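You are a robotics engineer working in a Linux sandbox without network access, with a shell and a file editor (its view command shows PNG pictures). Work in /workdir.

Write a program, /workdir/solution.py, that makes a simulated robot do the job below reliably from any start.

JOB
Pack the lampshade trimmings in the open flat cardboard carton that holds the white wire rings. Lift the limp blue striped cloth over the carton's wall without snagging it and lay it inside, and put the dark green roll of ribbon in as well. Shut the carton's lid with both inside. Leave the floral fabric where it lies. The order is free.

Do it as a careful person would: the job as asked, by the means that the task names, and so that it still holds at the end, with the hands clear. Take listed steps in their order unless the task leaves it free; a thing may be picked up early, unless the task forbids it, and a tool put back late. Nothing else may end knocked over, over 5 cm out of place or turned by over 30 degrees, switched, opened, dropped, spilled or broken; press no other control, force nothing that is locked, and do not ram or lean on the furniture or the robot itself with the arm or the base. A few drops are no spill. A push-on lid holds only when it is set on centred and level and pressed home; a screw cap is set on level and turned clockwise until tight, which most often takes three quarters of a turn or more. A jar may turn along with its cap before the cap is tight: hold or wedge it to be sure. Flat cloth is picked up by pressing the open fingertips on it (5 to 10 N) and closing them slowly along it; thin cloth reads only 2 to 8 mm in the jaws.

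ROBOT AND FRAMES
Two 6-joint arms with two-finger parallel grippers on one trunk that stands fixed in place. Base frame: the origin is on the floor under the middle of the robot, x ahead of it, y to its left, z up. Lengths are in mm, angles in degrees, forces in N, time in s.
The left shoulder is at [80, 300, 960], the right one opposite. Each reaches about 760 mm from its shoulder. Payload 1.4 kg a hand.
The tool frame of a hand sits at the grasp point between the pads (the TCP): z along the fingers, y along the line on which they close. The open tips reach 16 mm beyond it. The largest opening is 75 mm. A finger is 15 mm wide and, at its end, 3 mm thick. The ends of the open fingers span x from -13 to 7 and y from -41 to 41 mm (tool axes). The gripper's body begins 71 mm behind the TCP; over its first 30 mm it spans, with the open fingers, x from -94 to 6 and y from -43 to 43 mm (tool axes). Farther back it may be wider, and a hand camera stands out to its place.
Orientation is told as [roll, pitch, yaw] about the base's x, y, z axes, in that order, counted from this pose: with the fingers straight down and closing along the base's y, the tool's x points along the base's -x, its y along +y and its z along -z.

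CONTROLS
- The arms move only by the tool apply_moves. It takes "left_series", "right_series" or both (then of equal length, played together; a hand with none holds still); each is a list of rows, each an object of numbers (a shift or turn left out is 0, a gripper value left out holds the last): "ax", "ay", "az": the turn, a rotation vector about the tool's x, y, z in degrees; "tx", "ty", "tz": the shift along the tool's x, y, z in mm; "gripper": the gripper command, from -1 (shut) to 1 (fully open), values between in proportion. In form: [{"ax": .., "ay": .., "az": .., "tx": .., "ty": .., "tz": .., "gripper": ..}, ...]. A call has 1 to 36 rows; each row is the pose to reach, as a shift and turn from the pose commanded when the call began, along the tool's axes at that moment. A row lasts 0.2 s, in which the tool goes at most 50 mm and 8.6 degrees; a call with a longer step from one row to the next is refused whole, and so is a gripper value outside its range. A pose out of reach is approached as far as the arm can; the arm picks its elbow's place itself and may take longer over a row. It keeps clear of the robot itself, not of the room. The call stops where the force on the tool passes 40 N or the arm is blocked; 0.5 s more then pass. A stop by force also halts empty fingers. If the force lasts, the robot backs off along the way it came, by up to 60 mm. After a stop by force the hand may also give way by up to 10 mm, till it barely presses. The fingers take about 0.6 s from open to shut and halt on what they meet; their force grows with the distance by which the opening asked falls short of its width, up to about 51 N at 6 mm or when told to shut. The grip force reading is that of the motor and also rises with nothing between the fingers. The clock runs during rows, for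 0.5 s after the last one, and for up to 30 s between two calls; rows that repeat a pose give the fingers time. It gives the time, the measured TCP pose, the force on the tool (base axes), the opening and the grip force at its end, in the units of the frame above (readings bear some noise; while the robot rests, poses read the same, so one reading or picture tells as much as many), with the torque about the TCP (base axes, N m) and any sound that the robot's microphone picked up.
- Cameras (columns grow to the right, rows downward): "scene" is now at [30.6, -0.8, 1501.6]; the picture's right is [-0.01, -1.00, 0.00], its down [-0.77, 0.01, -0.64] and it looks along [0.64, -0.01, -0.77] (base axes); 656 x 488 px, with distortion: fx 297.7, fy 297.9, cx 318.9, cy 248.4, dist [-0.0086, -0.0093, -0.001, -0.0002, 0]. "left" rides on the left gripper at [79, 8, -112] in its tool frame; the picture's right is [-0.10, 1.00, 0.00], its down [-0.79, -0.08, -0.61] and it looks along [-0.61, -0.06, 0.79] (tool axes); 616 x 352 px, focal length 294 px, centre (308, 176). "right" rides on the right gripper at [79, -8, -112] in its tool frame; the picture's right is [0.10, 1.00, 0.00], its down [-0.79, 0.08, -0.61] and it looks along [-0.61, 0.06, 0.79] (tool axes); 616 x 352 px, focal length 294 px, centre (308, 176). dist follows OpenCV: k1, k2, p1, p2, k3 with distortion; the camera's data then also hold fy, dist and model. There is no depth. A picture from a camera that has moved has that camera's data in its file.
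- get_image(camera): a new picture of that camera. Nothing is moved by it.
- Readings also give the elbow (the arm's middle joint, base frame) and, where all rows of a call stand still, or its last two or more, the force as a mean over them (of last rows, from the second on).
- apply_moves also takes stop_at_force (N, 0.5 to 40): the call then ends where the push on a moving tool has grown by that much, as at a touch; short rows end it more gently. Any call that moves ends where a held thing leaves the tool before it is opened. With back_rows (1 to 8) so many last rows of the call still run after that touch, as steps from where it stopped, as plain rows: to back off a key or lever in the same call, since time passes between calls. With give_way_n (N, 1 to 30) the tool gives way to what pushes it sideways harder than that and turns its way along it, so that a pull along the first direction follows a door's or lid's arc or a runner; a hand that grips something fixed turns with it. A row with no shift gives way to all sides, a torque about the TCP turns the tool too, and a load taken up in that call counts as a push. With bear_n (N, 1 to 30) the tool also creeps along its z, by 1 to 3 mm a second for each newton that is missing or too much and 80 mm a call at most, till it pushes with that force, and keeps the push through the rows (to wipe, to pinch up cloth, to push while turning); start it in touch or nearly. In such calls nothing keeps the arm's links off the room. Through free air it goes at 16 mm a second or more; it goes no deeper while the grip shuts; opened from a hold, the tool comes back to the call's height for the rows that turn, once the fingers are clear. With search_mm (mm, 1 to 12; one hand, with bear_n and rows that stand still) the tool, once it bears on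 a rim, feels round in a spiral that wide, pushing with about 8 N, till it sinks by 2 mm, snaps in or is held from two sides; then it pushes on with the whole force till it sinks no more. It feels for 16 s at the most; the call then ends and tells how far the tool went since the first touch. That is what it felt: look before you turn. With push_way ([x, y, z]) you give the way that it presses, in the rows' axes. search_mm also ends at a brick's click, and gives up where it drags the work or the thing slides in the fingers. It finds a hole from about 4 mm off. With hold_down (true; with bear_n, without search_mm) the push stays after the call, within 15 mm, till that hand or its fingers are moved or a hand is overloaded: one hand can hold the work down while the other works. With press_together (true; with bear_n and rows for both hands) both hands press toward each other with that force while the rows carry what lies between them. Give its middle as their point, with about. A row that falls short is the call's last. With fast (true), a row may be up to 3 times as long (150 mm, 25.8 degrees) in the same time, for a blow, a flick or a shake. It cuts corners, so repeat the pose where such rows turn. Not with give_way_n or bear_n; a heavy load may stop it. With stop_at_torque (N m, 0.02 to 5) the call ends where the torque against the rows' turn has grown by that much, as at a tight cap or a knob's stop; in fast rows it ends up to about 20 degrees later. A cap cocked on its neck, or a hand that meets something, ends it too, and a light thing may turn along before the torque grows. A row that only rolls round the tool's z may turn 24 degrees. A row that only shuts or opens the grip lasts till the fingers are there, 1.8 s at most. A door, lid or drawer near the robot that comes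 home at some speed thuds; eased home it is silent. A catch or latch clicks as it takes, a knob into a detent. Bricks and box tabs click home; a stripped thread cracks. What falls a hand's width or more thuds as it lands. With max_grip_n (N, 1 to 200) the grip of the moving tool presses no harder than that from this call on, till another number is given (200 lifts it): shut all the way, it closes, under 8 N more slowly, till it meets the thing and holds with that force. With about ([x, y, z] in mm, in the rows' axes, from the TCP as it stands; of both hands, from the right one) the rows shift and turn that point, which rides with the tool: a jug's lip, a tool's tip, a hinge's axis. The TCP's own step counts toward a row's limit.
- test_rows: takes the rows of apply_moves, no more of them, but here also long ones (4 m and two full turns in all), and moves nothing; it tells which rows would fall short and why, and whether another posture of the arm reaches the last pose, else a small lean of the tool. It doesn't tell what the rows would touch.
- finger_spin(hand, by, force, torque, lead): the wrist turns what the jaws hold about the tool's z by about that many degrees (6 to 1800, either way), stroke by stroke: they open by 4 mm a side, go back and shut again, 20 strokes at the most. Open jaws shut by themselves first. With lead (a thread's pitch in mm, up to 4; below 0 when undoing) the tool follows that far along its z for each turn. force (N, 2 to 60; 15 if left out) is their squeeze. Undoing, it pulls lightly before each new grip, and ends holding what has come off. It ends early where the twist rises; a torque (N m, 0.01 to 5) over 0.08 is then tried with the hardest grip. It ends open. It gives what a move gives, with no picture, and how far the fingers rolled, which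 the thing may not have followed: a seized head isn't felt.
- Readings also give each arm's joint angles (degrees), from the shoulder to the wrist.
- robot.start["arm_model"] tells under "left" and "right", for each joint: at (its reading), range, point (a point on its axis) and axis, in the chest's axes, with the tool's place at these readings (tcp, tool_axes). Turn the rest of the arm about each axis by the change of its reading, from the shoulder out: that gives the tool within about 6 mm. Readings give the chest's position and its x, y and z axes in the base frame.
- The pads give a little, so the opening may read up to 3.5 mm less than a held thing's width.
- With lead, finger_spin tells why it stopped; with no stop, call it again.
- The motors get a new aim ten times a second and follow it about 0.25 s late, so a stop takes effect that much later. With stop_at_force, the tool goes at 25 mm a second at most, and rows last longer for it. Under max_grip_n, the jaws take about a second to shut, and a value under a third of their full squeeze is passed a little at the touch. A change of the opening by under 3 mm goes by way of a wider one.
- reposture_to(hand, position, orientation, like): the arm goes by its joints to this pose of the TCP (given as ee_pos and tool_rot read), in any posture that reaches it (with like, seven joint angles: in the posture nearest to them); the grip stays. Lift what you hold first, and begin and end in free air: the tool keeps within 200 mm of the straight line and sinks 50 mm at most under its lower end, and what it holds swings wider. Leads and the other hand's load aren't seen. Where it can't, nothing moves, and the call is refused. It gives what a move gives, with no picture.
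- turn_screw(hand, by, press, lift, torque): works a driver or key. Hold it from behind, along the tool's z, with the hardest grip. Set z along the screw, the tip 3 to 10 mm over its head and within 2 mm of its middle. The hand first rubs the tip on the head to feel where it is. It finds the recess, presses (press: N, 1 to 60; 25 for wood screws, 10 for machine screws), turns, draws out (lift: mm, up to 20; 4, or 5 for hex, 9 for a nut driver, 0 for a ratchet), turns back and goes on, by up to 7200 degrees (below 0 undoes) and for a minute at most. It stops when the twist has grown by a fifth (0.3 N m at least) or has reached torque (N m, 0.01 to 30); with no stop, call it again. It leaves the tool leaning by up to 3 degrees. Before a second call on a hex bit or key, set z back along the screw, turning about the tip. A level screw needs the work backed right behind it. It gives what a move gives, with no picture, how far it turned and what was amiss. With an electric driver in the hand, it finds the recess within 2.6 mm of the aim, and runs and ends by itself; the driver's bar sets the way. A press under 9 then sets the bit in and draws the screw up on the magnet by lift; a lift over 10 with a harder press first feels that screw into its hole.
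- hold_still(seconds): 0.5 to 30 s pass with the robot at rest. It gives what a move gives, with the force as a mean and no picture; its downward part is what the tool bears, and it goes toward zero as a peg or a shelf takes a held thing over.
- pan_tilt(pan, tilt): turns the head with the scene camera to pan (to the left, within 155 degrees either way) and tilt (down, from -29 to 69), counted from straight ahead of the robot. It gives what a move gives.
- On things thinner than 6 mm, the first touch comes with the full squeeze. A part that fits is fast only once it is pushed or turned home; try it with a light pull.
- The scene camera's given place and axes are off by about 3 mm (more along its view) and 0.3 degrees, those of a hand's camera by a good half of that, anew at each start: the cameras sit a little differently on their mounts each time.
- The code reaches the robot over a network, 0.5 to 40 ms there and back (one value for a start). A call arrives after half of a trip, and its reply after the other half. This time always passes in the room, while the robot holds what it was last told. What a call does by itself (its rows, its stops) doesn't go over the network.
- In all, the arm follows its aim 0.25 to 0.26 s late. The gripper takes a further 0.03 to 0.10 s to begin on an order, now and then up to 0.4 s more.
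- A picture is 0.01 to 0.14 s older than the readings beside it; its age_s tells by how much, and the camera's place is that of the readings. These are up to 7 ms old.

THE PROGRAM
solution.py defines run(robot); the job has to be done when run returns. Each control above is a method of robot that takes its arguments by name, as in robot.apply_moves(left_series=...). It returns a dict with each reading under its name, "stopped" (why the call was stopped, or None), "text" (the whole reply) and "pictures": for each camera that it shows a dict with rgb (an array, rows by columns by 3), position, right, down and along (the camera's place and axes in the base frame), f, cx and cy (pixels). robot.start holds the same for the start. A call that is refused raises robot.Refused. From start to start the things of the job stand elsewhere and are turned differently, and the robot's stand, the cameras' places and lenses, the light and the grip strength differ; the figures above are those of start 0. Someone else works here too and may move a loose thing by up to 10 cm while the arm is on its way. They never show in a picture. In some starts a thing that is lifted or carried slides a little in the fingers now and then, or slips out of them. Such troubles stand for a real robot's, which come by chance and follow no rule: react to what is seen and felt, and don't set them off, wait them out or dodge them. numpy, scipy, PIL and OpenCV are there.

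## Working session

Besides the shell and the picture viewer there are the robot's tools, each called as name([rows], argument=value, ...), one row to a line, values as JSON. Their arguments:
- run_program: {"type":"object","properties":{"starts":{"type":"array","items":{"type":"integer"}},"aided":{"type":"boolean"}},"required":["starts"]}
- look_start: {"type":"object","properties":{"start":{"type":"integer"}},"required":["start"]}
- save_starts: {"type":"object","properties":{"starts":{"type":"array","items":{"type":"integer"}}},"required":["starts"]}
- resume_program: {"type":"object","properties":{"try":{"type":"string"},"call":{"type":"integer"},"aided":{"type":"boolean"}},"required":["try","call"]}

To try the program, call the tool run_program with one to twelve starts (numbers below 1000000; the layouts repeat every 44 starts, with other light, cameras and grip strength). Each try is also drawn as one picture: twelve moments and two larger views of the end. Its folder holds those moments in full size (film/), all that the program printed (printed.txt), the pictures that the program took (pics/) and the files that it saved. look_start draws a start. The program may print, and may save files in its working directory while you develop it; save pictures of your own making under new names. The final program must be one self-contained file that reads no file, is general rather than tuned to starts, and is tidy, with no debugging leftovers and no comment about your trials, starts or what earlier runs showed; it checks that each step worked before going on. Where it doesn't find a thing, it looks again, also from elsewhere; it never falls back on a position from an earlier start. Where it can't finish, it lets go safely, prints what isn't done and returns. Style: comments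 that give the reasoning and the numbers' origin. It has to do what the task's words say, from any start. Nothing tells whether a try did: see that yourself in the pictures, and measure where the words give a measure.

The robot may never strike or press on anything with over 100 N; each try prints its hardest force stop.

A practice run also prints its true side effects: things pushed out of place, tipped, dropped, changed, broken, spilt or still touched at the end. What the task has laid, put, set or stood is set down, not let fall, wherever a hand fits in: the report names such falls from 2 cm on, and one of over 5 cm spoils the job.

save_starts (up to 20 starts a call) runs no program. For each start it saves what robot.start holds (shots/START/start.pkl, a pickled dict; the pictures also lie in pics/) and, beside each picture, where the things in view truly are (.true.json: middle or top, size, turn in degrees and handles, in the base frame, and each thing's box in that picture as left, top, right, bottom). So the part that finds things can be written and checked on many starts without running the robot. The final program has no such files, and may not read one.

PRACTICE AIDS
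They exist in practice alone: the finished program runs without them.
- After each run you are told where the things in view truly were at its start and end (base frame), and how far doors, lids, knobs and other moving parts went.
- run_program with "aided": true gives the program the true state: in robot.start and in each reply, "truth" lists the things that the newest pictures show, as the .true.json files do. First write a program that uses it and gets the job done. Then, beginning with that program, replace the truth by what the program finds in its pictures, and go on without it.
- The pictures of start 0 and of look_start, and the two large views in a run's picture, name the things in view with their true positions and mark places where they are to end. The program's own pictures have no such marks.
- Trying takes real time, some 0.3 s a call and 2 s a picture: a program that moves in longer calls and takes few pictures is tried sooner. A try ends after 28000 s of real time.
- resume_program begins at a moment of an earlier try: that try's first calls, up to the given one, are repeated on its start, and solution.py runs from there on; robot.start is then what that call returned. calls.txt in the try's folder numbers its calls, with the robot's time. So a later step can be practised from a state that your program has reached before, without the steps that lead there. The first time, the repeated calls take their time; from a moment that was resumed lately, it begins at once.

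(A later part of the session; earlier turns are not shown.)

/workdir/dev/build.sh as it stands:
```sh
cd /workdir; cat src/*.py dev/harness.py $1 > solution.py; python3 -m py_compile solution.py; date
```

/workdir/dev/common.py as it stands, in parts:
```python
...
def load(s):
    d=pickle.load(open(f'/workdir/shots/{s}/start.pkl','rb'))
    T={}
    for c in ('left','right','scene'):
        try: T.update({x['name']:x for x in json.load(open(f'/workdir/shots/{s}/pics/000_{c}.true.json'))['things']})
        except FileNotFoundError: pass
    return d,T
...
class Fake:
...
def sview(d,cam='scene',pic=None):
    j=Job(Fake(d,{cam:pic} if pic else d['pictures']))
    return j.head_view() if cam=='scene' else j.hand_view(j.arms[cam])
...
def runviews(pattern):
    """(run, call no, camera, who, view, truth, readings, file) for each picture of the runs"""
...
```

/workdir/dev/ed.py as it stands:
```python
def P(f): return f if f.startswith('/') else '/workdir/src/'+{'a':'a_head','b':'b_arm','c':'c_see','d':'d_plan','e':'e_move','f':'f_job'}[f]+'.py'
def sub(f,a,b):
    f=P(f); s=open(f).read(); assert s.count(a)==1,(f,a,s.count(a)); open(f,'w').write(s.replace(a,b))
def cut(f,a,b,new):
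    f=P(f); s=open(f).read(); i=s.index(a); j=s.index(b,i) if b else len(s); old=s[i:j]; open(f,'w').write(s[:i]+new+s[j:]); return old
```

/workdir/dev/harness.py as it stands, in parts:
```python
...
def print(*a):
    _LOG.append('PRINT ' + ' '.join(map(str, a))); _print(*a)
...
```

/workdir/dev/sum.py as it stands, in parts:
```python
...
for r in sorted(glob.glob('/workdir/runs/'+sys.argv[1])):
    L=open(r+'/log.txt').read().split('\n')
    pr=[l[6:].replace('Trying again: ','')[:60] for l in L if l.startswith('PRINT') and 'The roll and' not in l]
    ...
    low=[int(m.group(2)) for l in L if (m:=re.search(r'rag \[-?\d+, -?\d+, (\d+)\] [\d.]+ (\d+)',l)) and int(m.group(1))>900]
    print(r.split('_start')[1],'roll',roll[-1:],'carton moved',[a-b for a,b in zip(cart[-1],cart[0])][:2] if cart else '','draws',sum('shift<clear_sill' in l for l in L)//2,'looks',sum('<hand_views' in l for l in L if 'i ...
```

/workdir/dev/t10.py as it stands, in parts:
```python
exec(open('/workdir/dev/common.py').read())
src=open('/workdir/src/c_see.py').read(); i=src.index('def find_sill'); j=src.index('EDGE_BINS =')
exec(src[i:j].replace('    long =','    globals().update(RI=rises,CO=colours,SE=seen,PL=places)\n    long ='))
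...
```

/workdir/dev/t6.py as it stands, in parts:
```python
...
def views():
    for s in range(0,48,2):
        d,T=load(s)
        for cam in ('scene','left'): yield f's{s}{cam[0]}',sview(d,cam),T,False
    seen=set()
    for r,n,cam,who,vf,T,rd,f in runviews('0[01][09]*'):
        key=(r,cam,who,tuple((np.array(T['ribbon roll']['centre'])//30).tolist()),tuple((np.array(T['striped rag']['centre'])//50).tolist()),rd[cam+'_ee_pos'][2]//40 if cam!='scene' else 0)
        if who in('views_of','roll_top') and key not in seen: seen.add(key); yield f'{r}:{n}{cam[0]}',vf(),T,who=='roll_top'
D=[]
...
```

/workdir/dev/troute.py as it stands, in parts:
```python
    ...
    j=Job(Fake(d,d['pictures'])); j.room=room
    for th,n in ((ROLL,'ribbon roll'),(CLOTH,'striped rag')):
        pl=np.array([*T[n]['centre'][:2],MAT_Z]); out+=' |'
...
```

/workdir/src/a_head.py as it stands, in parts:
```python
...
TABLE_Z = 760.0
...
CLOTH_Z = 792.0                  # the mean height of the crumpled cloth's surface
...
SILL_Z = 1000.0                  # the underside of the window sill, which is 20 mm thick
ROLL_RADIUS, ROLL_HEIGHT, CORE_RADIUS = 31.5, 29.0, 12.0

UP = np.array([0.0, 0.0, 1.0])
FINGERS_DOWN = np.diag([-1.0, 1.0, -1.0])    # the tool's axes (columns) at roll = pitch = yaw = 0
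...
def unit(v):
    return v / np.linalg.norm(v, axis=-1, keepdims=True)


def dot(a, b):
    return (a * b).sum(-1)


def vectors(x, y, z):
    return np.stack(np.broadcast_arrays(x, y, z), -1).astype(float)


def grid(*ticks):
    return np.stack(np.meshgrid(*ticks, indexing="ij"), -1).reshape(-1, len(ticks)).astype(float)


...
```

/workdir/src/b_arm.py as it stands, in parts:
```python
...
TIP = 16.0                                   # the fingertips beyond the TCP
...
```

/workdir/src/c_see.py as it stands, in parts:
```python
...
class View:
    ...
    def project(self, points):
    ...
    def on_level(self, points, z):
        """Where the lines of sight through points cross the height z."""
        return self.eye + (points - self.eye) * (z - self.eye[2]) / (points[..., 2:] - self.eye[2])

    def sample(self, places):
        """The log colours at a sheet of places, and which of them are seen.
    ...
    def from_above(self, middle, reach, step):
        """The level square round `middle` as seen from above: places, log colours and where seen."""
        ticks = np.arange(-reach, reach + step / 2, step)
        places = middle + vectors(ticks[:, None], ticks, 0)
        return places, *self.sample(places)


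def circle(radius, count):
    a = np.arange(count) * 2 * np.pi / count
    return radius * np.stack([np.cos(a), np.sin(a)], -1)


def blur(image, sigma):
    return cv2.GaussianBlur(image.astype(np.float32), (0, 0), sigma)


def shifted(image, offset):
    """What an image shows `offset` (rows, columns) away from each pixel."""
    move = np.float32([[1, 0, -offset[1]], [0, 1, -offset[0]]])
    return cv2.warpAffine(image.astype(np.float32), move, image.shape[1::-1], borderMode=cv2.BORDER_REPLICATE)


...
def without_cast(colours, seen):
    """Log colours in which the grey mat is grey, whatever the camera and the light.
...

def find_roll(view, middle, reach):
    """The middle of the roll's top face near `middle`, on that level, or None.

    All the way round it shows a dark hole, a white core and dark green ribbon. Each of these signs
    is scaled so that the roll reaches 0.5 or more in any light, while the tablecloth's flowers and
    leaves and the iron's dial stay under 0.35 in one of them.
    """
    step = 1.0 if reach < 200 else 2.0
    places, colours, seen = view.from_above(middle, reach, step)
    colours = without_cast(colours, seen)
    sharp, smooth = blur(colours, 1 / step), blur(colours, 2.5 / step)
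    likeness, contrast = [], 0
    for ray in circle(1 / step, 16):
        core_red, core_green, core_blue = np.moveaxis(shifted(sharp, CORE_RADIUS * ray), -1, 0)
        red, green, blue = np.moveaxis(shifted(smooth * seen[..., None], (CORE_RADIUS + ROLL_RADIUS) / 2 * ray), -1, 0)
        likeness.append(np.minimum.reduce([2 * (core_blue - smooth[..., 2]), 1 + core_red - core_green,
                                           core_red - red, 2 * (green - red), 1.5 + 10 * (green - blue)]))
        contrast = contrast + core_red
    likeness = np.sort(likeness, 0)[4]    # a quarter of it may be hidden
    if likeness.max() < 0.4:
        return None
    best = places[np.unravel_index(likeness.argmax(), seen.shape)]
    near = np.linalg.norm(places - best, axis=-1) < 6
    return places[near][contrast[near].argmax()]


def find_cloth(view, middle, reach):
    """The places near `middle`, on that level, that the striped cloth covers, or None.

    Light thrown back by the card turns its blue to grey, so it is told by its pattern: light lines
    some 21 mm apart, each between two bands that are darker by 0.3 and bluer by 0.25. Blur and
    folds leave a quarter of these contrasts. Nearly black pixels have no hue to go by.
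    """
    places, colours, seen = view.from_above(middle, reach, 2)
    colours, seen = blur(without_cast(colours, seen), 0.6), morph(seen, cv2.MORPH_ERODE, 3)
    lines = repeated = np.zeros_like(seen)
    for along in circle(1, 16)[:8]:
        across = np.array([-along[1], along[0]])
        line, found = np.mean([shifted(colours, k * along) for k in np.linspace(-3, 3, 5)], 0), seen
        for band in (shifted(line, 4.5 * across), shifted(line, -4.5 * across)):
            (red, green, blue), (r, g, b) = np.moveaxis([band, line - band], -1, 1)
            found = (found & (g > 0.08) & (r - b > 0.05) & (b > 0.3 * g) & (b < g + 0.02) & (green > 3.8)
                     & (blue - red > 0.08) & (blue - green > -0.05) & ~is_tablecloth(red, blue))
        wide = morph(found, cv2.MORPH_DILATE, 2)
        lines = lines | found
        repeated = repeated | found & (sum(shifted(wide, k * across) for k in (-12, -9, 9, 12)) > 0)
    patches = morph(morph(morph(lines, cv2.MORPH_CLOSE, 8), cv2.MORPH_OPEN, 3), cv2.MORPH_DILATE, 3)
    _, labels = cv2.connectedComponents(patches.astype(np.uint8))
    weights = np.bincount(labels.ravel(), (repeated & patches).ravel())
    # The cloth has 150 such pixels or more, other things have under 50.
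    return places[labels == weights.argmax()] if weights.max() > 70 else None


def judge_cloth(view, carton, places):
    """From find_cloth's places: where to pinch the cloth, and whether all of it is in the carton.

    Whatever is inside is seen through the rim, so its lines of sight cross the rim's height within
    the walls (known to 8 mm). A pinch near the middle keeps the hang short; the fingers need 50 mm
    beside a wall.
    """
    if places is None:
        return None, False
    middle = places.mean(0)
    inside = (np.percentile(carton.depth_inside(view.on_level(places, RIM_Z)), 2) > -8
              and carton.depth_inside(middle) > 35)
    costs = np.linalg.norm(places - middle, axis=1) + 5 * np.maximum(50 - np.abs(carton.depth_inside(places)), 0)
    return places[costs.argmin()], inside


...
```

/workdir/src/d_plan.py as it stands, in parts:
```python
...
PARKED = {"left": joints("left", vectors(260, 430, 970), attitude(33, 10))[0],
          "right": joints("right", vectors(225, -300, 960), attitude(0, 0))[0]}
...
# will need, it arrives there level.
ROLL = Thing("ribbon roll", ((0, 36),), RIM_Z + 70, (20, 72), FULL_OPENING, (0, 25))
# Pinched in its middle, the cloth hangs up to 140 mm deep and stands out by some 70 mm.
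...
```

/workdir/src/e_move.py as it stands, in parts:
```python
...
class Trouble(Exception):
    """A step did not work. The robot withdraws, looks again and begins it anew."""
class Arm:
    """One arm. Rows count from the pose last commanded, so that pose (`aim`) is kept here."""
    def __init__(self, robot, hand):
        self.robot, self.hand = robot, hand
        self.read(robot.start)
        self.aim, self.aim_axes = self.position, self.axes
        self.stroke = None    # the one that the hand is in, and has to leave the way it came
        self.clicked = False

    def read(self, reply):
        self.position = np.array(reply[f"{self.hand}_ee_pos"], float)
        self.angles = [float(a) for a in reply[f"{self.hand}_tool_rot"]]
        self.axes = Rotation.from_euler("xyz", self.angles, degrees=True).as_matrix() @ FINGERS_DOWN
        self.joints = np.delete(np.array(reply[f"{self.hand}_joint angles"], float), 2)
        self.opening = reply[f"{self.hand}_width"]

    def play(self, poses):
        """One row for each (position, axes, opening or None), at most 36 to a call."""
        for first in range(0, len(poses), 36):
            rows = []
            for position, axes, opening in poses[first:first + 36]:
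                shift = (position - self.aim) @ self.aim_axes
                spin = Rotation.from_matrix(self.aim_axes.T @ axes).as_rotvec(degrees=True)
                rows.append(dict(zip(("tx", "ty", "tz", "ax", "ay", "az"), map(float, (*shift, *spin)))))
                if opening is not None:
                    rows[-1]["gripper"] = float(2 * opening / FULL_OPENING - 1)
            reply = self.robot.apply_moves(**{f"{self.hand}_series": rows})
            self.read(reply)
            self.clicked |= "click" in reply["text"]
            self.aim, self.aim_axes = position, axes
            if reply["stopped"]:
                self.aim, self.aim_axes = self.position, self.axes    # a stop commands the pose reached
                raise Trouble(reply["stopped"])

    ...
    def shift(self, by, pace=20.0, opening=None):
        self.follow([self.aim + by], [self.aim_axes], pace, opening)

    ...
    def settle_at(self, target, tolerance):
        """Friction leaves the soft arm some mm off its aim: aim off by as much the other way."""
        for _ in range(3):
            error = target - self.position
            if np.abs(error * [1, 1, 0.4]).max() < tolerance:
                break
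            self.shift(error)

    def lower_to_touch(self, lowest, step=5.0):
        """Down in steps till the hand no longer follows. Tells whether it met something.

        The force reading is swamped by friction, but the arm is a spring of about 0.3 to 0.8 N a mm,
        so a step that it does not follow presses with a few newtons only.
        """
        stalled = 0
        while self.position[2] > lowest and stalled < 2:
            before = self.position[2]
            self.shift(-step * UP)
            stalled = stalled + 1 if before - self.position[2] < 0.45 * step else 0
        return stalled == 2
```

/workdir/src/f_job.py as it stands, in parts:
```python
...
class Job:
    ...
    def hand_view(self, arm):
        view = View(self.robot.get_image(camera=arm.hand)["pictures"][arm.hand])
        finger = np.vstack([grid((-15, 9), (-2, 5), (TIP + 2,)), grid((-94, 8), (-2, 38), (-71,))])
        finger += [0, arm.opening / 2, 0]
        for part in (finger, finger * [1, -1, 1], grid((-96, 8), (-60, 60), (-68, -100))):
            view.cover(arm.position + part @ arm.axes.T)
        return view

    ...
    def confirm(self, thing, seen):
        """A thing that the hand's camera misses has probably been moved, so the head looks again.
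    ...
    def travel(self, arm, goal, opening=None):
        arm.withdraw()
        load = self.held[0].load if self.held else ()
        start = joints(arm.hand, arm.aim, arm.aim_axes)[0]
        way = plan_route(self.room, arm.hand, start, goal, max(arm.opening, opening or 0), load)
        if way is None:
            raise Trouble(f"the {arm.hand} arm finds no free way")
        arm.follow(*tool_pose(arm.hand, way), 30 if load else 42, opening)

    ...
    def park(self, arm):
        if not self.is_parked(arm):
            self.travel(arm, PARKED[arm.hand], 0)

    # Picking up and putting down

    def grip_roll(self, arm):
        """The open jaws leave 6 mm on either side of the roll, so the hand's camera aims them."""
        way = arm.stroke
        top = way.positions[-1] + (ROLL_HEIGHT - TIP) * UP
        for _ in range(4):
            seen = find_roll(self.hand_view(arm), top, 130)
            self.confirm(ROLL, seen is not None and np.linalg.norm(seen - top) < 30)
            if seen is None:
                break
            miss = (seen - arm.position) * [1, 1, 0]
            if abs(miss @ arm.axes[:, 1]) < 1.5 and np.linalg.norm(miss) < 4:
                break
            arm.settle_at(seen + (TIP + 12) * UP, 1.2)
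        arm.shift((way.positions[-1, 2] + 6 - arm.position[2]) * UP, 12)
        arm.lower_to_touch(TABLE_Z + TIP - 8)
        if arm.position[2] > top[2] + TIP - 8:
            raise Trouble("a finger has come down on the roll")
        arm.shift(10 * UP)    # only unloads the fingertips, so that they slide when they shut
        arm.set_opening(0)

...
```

View /workdir/dev/z.jpg

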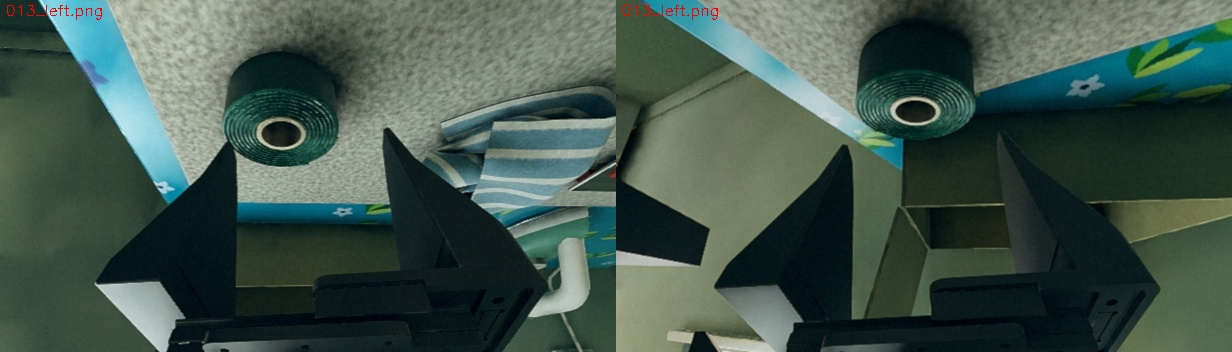

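```bash
cd /workdir/dev && cat > t12.py <<'E'
exec(open('/workdir/dev/common.py').read())
src=open('/workdir/src/c_see.py').read(); i=src.index('def find_roll'); j=src.index('def find_cloth')
s=src[i:j].replace('likeness.append(np.minimum.reduce(','likeness.append(keep(').replace('    if likeness.max()','    globals().update(L=likeness,PL=places,CT=contrast)\n    if likeness.max()')
exec(s)
def keep(x): TT.append(np.array(x)); return np.minimum.reduce(x)
R=[]
for r,n,cam,who,vf,T,rd,f in runviews(sys.argv[1]):
    if who in('grip_roll','roll_top') and rd[cam+'_ee_pos'][2]<870:
        TT=[]; c=np.array([*T['ribbon roll']['centre'][:2],801.]); v=vf(); find_roll(v,c,130)
        near=np.linalg.norm(PL-c,axis=-1)<35; k=np.unravel_index((L*near).argmax(),L.shape)
        pl,col,seen=v.from_above(c,130,2)
        R.append((L[k],r,n,np.sort(np.array(TT)[:,:,k[0],k[1]],0)[4].round(2),L[~near].max().round(2),(col-without_cast(col,seen))[0,0].round(2)))
last=None;m=0
for x in sorted(R,key=lambda x:x[0]):
    if x[1]!=last and m<14: print('%.2f'%x[0],*x[1:]); m+=1
    last=x[1]
E
python3 t12.py '0[01][9013]*'
```

```text
0.00 010/64 16 [0.   1.05 2.53 0.   1.5 ] 0.0 [-0.05  0.   -0.11]
0.00 013/49 52 [0.   1.07 2.55 0.   1.5 ] 0.01 [-0.07  0.   -0.09]
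0.23 013/75 13 [0.44 0.97 0.23 0.8  1.02] 0.0 [-0.09  0.   -0.17]
0.29 013/49 11 [0.39 0.95 0.36 1.12 1.73] 0.0 [-0.07  0.   -0.09]
0.31 013/75 20 [0.54 0.98 0.31 0.67 1.47] 0.01 [-0.09  0.   -0.12]
0.47 011/48 15 [0.47 0.99 0.8  1.01 1.88] 0.0 [-0.04  0.   -0.11]
0.48 010/48 18 [0.48 1.01 0.82 0.97 1.91] 0.0 [-0.04  0.   -0.11]
0.48 011/48 17 [0.48 0.97 0.71 0.96 1.89] 0.0 [-0.04  0.   -0.11]
0.50 010/48 16 [0.5  1.01 0.84 1.04 1.91] 0.0 [-0.04  0.   -0.11]
0.50 013/75 11 [0.86 1.   0.5  0.84 1.56] 0.0 [-0.08  0.   -0.12]
0.54 010/48 12 [0.54 1.   0.89 1.05 1.96] 0.0 [-0.04  0.   -0.11]
0.55 013/84 11 [2.05 1.   0.55 0.74 1.94] 0.04 [-0.03  0.   -0.06]
0.57 010/48 40 [0.83 0.65 0.64 1.42 1.51] 0.01 [-0.03  0.   -0.13]
0.59 009/33 21 [2.48 1.01 0.59 0.69 1.79] 0.02 [-0.08  0.   -0.04]
```

```bash
cd /workdir/dev && cat > t13.py <<'E'
exec(open('/workdir/dev/common.py').read())
import re
def refine(view, top, R=13.5):
    sight = unit(top - view.eye)
    d = grid(np.arange(-3, 3.1, 0.5), np.arange(-3, 3.1, 0.5), np.arange(-45, 46, 2))
    c = top + d * [1, 1, 0] + d[:, 2:] * sight
    ring = vectors(*circle(1, 32).T, 0)
    a, b = (view.sample(c[:, None] + r * ring) for r in (R - .8, R + .8))
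    s = ((a[0] - b[0])[..., 0] * a[1] * b[1]).mean(1)
    return c[s.argmax()], s.max()
E=[]
for r,n,cam,who,vf,T,rd,f in runviews(sys.argv[1]):
    if who in('grip_roll','roll_top') and rd[cam+'_ee_pos'][2]<870:
        log=open(f.split('/pics')[0]+'/log.txt').read().split('\n')
        nxt=[l for l in log if re.match(r'\d+ t=',l) and int(l.split()[0])>n]
        k=next((i for i,l in enumerate(nxt) if 'set_opening<grip_roll' in l or 'withdraw' in l),None)
        if 'withdraw' in nxt[k]: continue
        z=[float(re.search(r', ([\d.]+)\] F',l).group(1)) for l in nxt[k-3:k-1]][0]
        v=vf(); c=np.array([*T['ribbon roll']['centre'][:2],801.])
        src=open('/workdir/src/c_see.py').read(); exec(src[src.index('def find_roll'):src.index('def find_cloth')].replace('< 0.4','< 0.1'))
        p=find_roll(v,c,130)
        if p is None: continue
        q,s=refine(v,p); a=Arm(Fake(rd,{}),cam)
        E.append((r,n,np.degrees(np.arccos(-a.axes[2,2])),z-TIP+29-801,q[2]-801,s))
last=None
for e in E:
    if e[0]!=last: print('\n%s lean %.0f touch %+.0f:'%(e[0],e[2],e[3]),end='')
    print(' %+.0f(%.1f)'%e[4:],end=''); last=e[0]
E
python3 t13.py '0[01][9013]*'
```

```text
009/0 lean 26 touch +1: +6(1.1) +4(1.2) +6(1.3)
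009/1 lean 13 touch +4: +15(1.5) +8(1.4)
009/28 lean 25 touch +3: +9(1.3) +8(1.3) +8(1.3)
009/33 lean 40 touch -1: +6(0.9) +6(1.1) +6(1.0) +7(1.0) +16(1.1) +16(1.4)
010/48 lean 27 touch +4: +6(0.9) +5(0.8) +5(0.8) -10(1.4) -10(1.4) -9(1.3)
010/50 lean 24 touch -2: +1(1.3)
010/64 lean 4 touch +2: +10(1.6) +9(1.8) +9(1.7)
010/71 lean 9 touch +6: +12(1.9) +12(1.9) +8(1.8)
010/76 lean 25 touch -3: +1(1.2) -1(1.3)
010/79 lean 8 touch +4: +11(1.4) +7(1.4)
010/83 lean 25 touch +6: +11(1.0) +11(1.0) +11(1.0)
011/48 lean 27 touch +3: +6(0.7) +5(0.8) +5(0.9)
011/51 lean 19 touch +8: +19(1.3) +18(1.4) +17(1.4) +19(1.4)
011/56 lean 20 touch +2: +9(1.4) +9(1.6)
011/64 lean 1 touch +2: +10(1.4) +10(1.7)
011/79 lean 40 touch +5: +11(1.0) +8(1.0) +7(1.0)
011/80 lean 19 touch +7: +17(1.8) +15(1.8)
013/53 lean 9 touch +6: +14(1.5) +12(1.6) +13(1.6) +13(1.6)
013/62 lean 24 touch +4: +6(1.2) +5(1.3)
013/75 lean 34 touch +9: +20(0.8) +18(1.0)
013/80 lean 19 touch +7: +17(1.9) +15(1.9)
013/84 lean 24 touch +1: +10(0.8) +9(0.8) +8(0.9)
```

```bash
cd /workdir/dev && python3 - <<'E'
from ed import *
sub('a','ROLL_RADIUS, ROLL_HEIGHT, CORE_RADIUS = 31.5, 29.0, 12.0','ROLL_RADIUS, ROLL_HEIGHT = 31.5, 29.0\nCORE_RADIUS = 13.7               # the outside of the roll\'s card core, which is 2.5 mm thick')
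cut('c','def find_roll(','def find_cloth','''def find_roll(view, middle, reach, step=2.0, least=0.4):
    """The middle of the roll's top face near `middle`, on that level, or None.

    All the way round it shows a dark hole, a white core and dark green ribbon. Each of these signs
    is scaled so that the roll reaches 0.5 or more in any light, while the tablecloth's flowers and
    leaves and the iron's dial stay under 0.35 in one of them.
    """
    places, colours, seen = view.from_above(middle, reach, step)
    colours = without_cast(colours, seen)
    sharp, smooth = blur(colours, 1 / step), blur(colours, 2.5 / step) * seen[..., None]
    likeness = []
    for ray in circle(1 / step, 16):
        core_red, core_green, core_blue = np.moveaxis(shifted(sharp, (CORE_RADIUS - 1.5) * ray), -1, 0)
        red, green, blue = np.moveaxis(shifted(smooth, (CORE_RADIUS + ROLL_RADIUS) / 2 * ray), -1, 0)
        likeness.append(np.minimum.reduce([2 * (core_blue - smooth[..., 2]), 1 + core_red - core_green,
                                           core_red - red, 2 * (green - red), 1.5 + 10 * (green - blue)]))
    likeness = np.sort(likeness, 0)[4] * seen    # a quarter of it may be hidden
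    return places[np.unravel_index(likeness.argmax(), seen.shape)] if likeness.max() > least else None


def fit_core(view, top):
    """From close by: the exact middle of the roll's top, whose distance the core's size gives.

    The hand is up to 15 mm lower than it reads, which would shift a slanting sight by 25 mm.
    """
    shifts = grid(np.arange(-3, 3.1, 0.5), np.arange(-3, 3.1, 0.5), range(-44, 45, 2))
    tops = top + shifts * [1, 1, 0] + shifts[:, 2:] * unit(top - view.eye)
    (core, _), (ribbon, seen) = (view.sample(tops[:, None] + vectors(*circle(CORE_RADIUS + off, 32).T, 0))
                                 for off in (-0.8, 0.8))
    return tops[dot((core - ribbon)[..., 0], seen).argmax()]


''')
cut('f','''        way = arm.stroke
        top = way''','''        arm.shift(10 * UP)    # only''','''        top = expected = arm.stroke.positions[-1] + (ROLL_HEIGHT - TIP) * UP
        for _ in range(4):
            seen = find_roll(view := self.hand_view(arm), top, 100, step=1, least=0.12)    # no look-alikes so near
            top = top if seen is None else fit_core(view, seen)
            self.confirm(ROLL, seen is not None and np.linalg.norm((top - expected)[:2]) < 30)
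            miss = (top - arm.position) * [1, 1, 0]
            if abs(miss @ arm.axes[:, 1]) < 1.5 and np.linalg.norm(miss) < 5:
                break
            arm.settle_at(top + (TIP + 12) * UP, 1.2)
        arm.lower_to_touch(TABLE_Z + TIP - 8)
        if arm.position[2] > top[2] + TIP - ROLL_HEIGHT / 2:
            raise Trouble("a finger has come down on the roll")
''')
cut('e','''        stalled = 0
        while''',None,'''        stalls, start = 0, self.position[2] - self.aim[2]
        while self.position[2] > lowest and stalls < 2 and self.position[2] - self.aim[2] < start + 3 * step:
            before = self.position[2]
            self.shift(-step * UP)
            stalls = stalls + 1 if before - self.position[2] < 0.45 * step else 0


''')
sub('e','"""Down in steps till the hand no longer follows. Tells whether it met something.','"""Down in steps till the hand stalls twice running, or has fallen three steps behind.')
sub('e','''        self.angles = [float(a) for a in reply[f"{self.hand}_tool_rot"]]
        self.axes = Rotation.from_euler("xyz", self.angles, degrees=True).as_matrix() @ FINGERS_DOWN''','''        rotation = Rotation.from_euler("xyz", reply[f"{self.hand}_tool_rot"], degrees=True)
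        self.axes = rotation.as_matrix() @ FINGERS_DOWN''')
sub('e','''        self.aim, self.aim_axes = self.position, self.axes
        self.stroke = None ''','''        self.reset_aim(sure=True)
        self.stroke = None ''')
sub('e','''    def play(self''','''    def reset_aim(self, sure):
        """Take the pose read for the one commanded. In free air they differ by 4 mm, in touch by 10."""
        self.aim, self.aim_axes, self.aim_is_sure = self.position, self.axes, sure

    def play(self''')
sub('e','self.aim, self.aim_axes = self.position, self.axes    # a stop commands','self.reset_aim(sure=False)    # a stop commands')
sub('f','''            self.travel(arm, PARKED[arm.hand], 0)
''','''            self.travel(arm, PARKED[arm.hand], 0)
        if not arm.aim_is_sure:
            arm.reset_aim(sure=True)
            self.park(arm)
''')
E
cat > t5.py <<'E'
exec(open('/workdir/dev/common.py').read())
src=open('/workdir/src/c_see.py').read(); i=src.index('def find_roll'); j=src.index('def judge_cloth')
exec(src[i:j].replace('    return places[np.unravel','    globals().update(L=likeness,PL=places)\n    return places[np.unravel').replace('    return places[labels','    globals().update(W=weights,LB=labels,PC=places)\n    return places[labels'))
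def views():
    if 's' in sys.argv[2:]:
      for s in range(48):
        d,T=load(s)
        for cam in ('scene',): yield f's{s}{cam[0]}',sview(d,cam),T
    done=set()
    for r,n,cam,who,vf,T,rd,f in runviews(sys.argv[1]):
        key=(r,cam,tuple((np.array(T['ribbon roll']['centre'])//50).tolist()),tuple((np.array(T['striped rag']['centre'])//50).tolist()))
        if who in('views_of','locate','hand_views') and key not in done: done.add(key); yield f'{r}:{n}{cam[0]}',vf(),T
A=[];B=[];ER=[]
def crop(v,p,name):
    im=cv2.getRectSubPix(v.rgb.astype(np.uint8),(70,70),tuple(v.project(p))); im=cv2.resize(im[:,:,::-1],(140,140),interpolation=cv2.INTER_CUBIC); cv2.putText(im,name,(2,12),0,.4,(0,255,255)); return im
for name,v,T in views():
    if 'ribbon roll' in T:
        c=np.array(T['ribbon roll']['centre'],float)+[0,0,14]; c=v.on_level(c,801)
        p=find_roll(v,vectors(450,0,801),450); far=np.linalg.norm(PL-c,axis=-1)>60
        if p is not None and name[-1]=='s': ER.append(np.linalg.norm(p-c))
        A.append((name,L[~far].max() if (~far).any() else 0,L[far].max(),crop(v,PL[far][L[far].argmax()],name),crop(v,c,name)))
    if 'striped rag' in T:
        c=np.array(T['striped rag']['centre'],float)
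        find_cloth(v,vectors(450,0,CLOTH_Z),450); near=np.unique(LB[np.linalg.norm(PC-c,axis=-1)<70]); w=W.copy(); w[near]=0
        B.append((name,W[near].max(),w.max(),crop(v,PC[LB==w.argmax()].mean(0),name),crop(v,c,name)))
tiles=[]
for X in (A,B):
    print('false',[(x[0],round(float(x[2]),2)) for x in sorted(X,key=lambda x:-x[2])[:5]])
    print('true',[(x[0],round(float(x[1]),2)) for x in sorted(X,key=lambda x:x[1])[:12]])
    tiles.append(np.hstack([x[4] for x in sorted(X,key=lambda x:x[1])[:9]]))
print(np.sort(ER)[-6:].round())
cv2.imwrite('/workdir/dev/z.jpg',np.vstack(tiles),[1,95])
E
python3 t5.py '0[01][9013]*' s; cd ..; sh dev/build.sh
```

```text
false [('013/84:39s', 0.38), ('010/64:52s', 0.36), ('013/84:60s', 0.35), ('s17s', 0.33), ('013/84:8s', 0.32)]
true [('009/28:46s', 0.0), ('009/28:64s', 0.01), ('010/50:40s', 0.04), ('010/50:59l', 0.41), ('s12s', 0.55), ('010/83:37s', 0.64), ('011/79:62s', 0.65), ('011/79:41s', 0.69), ('011/79:80s', 0.7), ('010/83:56s', 0.71), ('s25s', 0.74), ('010/48:8s', 0.78)]
false [('010/79:8s', 48.0), ('009/28:42r', 43.0), ('s0s', 42.0), ('010/79:40s', 42.0), ('s20s', 29.0)]
true [('009/28:42r', 0.0), ('s6s', 20.0), ('011/79:80s', 47.0), ('s40s', 110.0), ('011/56:54s', 163.0), ('011/79:82r', 220.0), ('009/33:95s', 221.0), ('013/75:94s', 223.0), ('011/48:60s', 249.0), ('010/50:59l', 256.0), ('009/33:112s', 263.0), ('013/53:64s', 275.0)]
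[ 8.  9.  9.  9. 12. 12.]
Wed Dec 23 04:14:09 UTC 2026
```

View /workdir/dev/z.jpg

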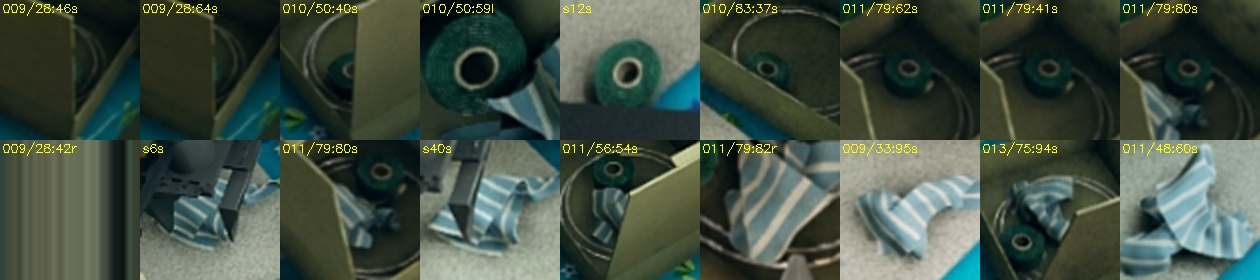

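```bash
cd /workdir && ls && wc -l src/*.py && cat dev/build.sh && cat src/a_head.py
```

```text
__pycache__
dev
pics
runs
shots
solution.py
src
start0
   67 src/a_head.py
  139 src/b_arm.py
  350 src/c_see.py
  305 src/d_plan.py
   96 src/e_move.py
  377 src/f_job.py
 1334 total
cd /workdir; cat src/*.py dev/harness.py $1 > solution.py; python3 -m py_compile solution.py; date
"""Pack the ribbon roll and the striped cloth into the ring carton and shut its lid.

The head camera finds the table, the carton, the roll and the cloth; the hand cameras aim each
grip. A model of the arms, made of spheres, chooses the hand, its poses and its way round the open
lid. Lengths are in mm and angles in degrees, in the robot's base frame.
"""
from contextlib import suppress
from dataclasses import dataclass, replace
from itertools import cycle

import cv2
import numpy as np
from scipy.spatial.transform import Rotation, Slerp

# Heights and sizes of the things, as measured on them.
TABLE_Z = 760.0
MAT_Z = 772.0                    # the wool mat is 12 mm thick
CLOTH_Z = 792.0                  # the mean height of the crumpled cloth's surface
FLOOR_Z = 763.0                  # inside the carton, on 3 mm card
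RIM_Z = 837.0
HALF_X, HALF_Y = 125.0, 135.0    # the carton along its hinge and across it
LID_LENGTH = 272.0
LID_OPEN = 105.0                 # where the crease holds the open lid; refined from the picture
SILL_Z = 1000.0                  # the underside of the window sill, which is 20 mm thick
ROLL_RADIUS, ROLL_HEIGHT = 31.5, 29.0
CORE_RADIUS = 13.7               # the outside of the roll's card core, which is 2.5 mm thick

UP = np.array([0.0, 0.0, 1.0])
FINGERS_DOWN = np.diag([-1.0, 1.0, -1.0])    # the tool's axes (columns) at roll = pitch = yaw = 0
SIDE = {"left": 1.0, "right": -1.0}


def unit(v):
    return v / np.linalg.norm(v, axis=-1, keepdims=True)


def dot(a, b):
    return (a * b).sum(-1)


def vectors(x, y, z):
    return np.stack(np.broadcast_arrays(x, y, z), -1).astype(float)


def grid(*ticks):
    return np.stack(np.meshgrid(*ticks, indexing="ij"), -1).reshape(-1, len(ticks)).astype(float)


def turn(axis, angle):
    """Rotation matrices about the base's axis 0, 1 or 2, for one angle or an array of them."""
    a = np.radians(angle)
    i, j = (axis + 1) % 3, (axis + 2) % 3
    m = np.zeros(np.shape(a) + (3, 3))
    m[..., axis, axis] = 1
    m[..., i, i] = m[..., j, j] = np.cos(a)
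    m[..., j, i], m[..., i, j] = np.sin(a), -np.sin(a)
    return m


def attitude(heading, lean, roll=0.0):
    """Tool axes with the fingers leaning from straight down toward a heading, then rolled.

    Without roll the two fingertips are level with each other.
    """
    return turn(2, heading) @ turn(1, -lean) @ turn(2, roll) @ FINGERS_DOWN
```

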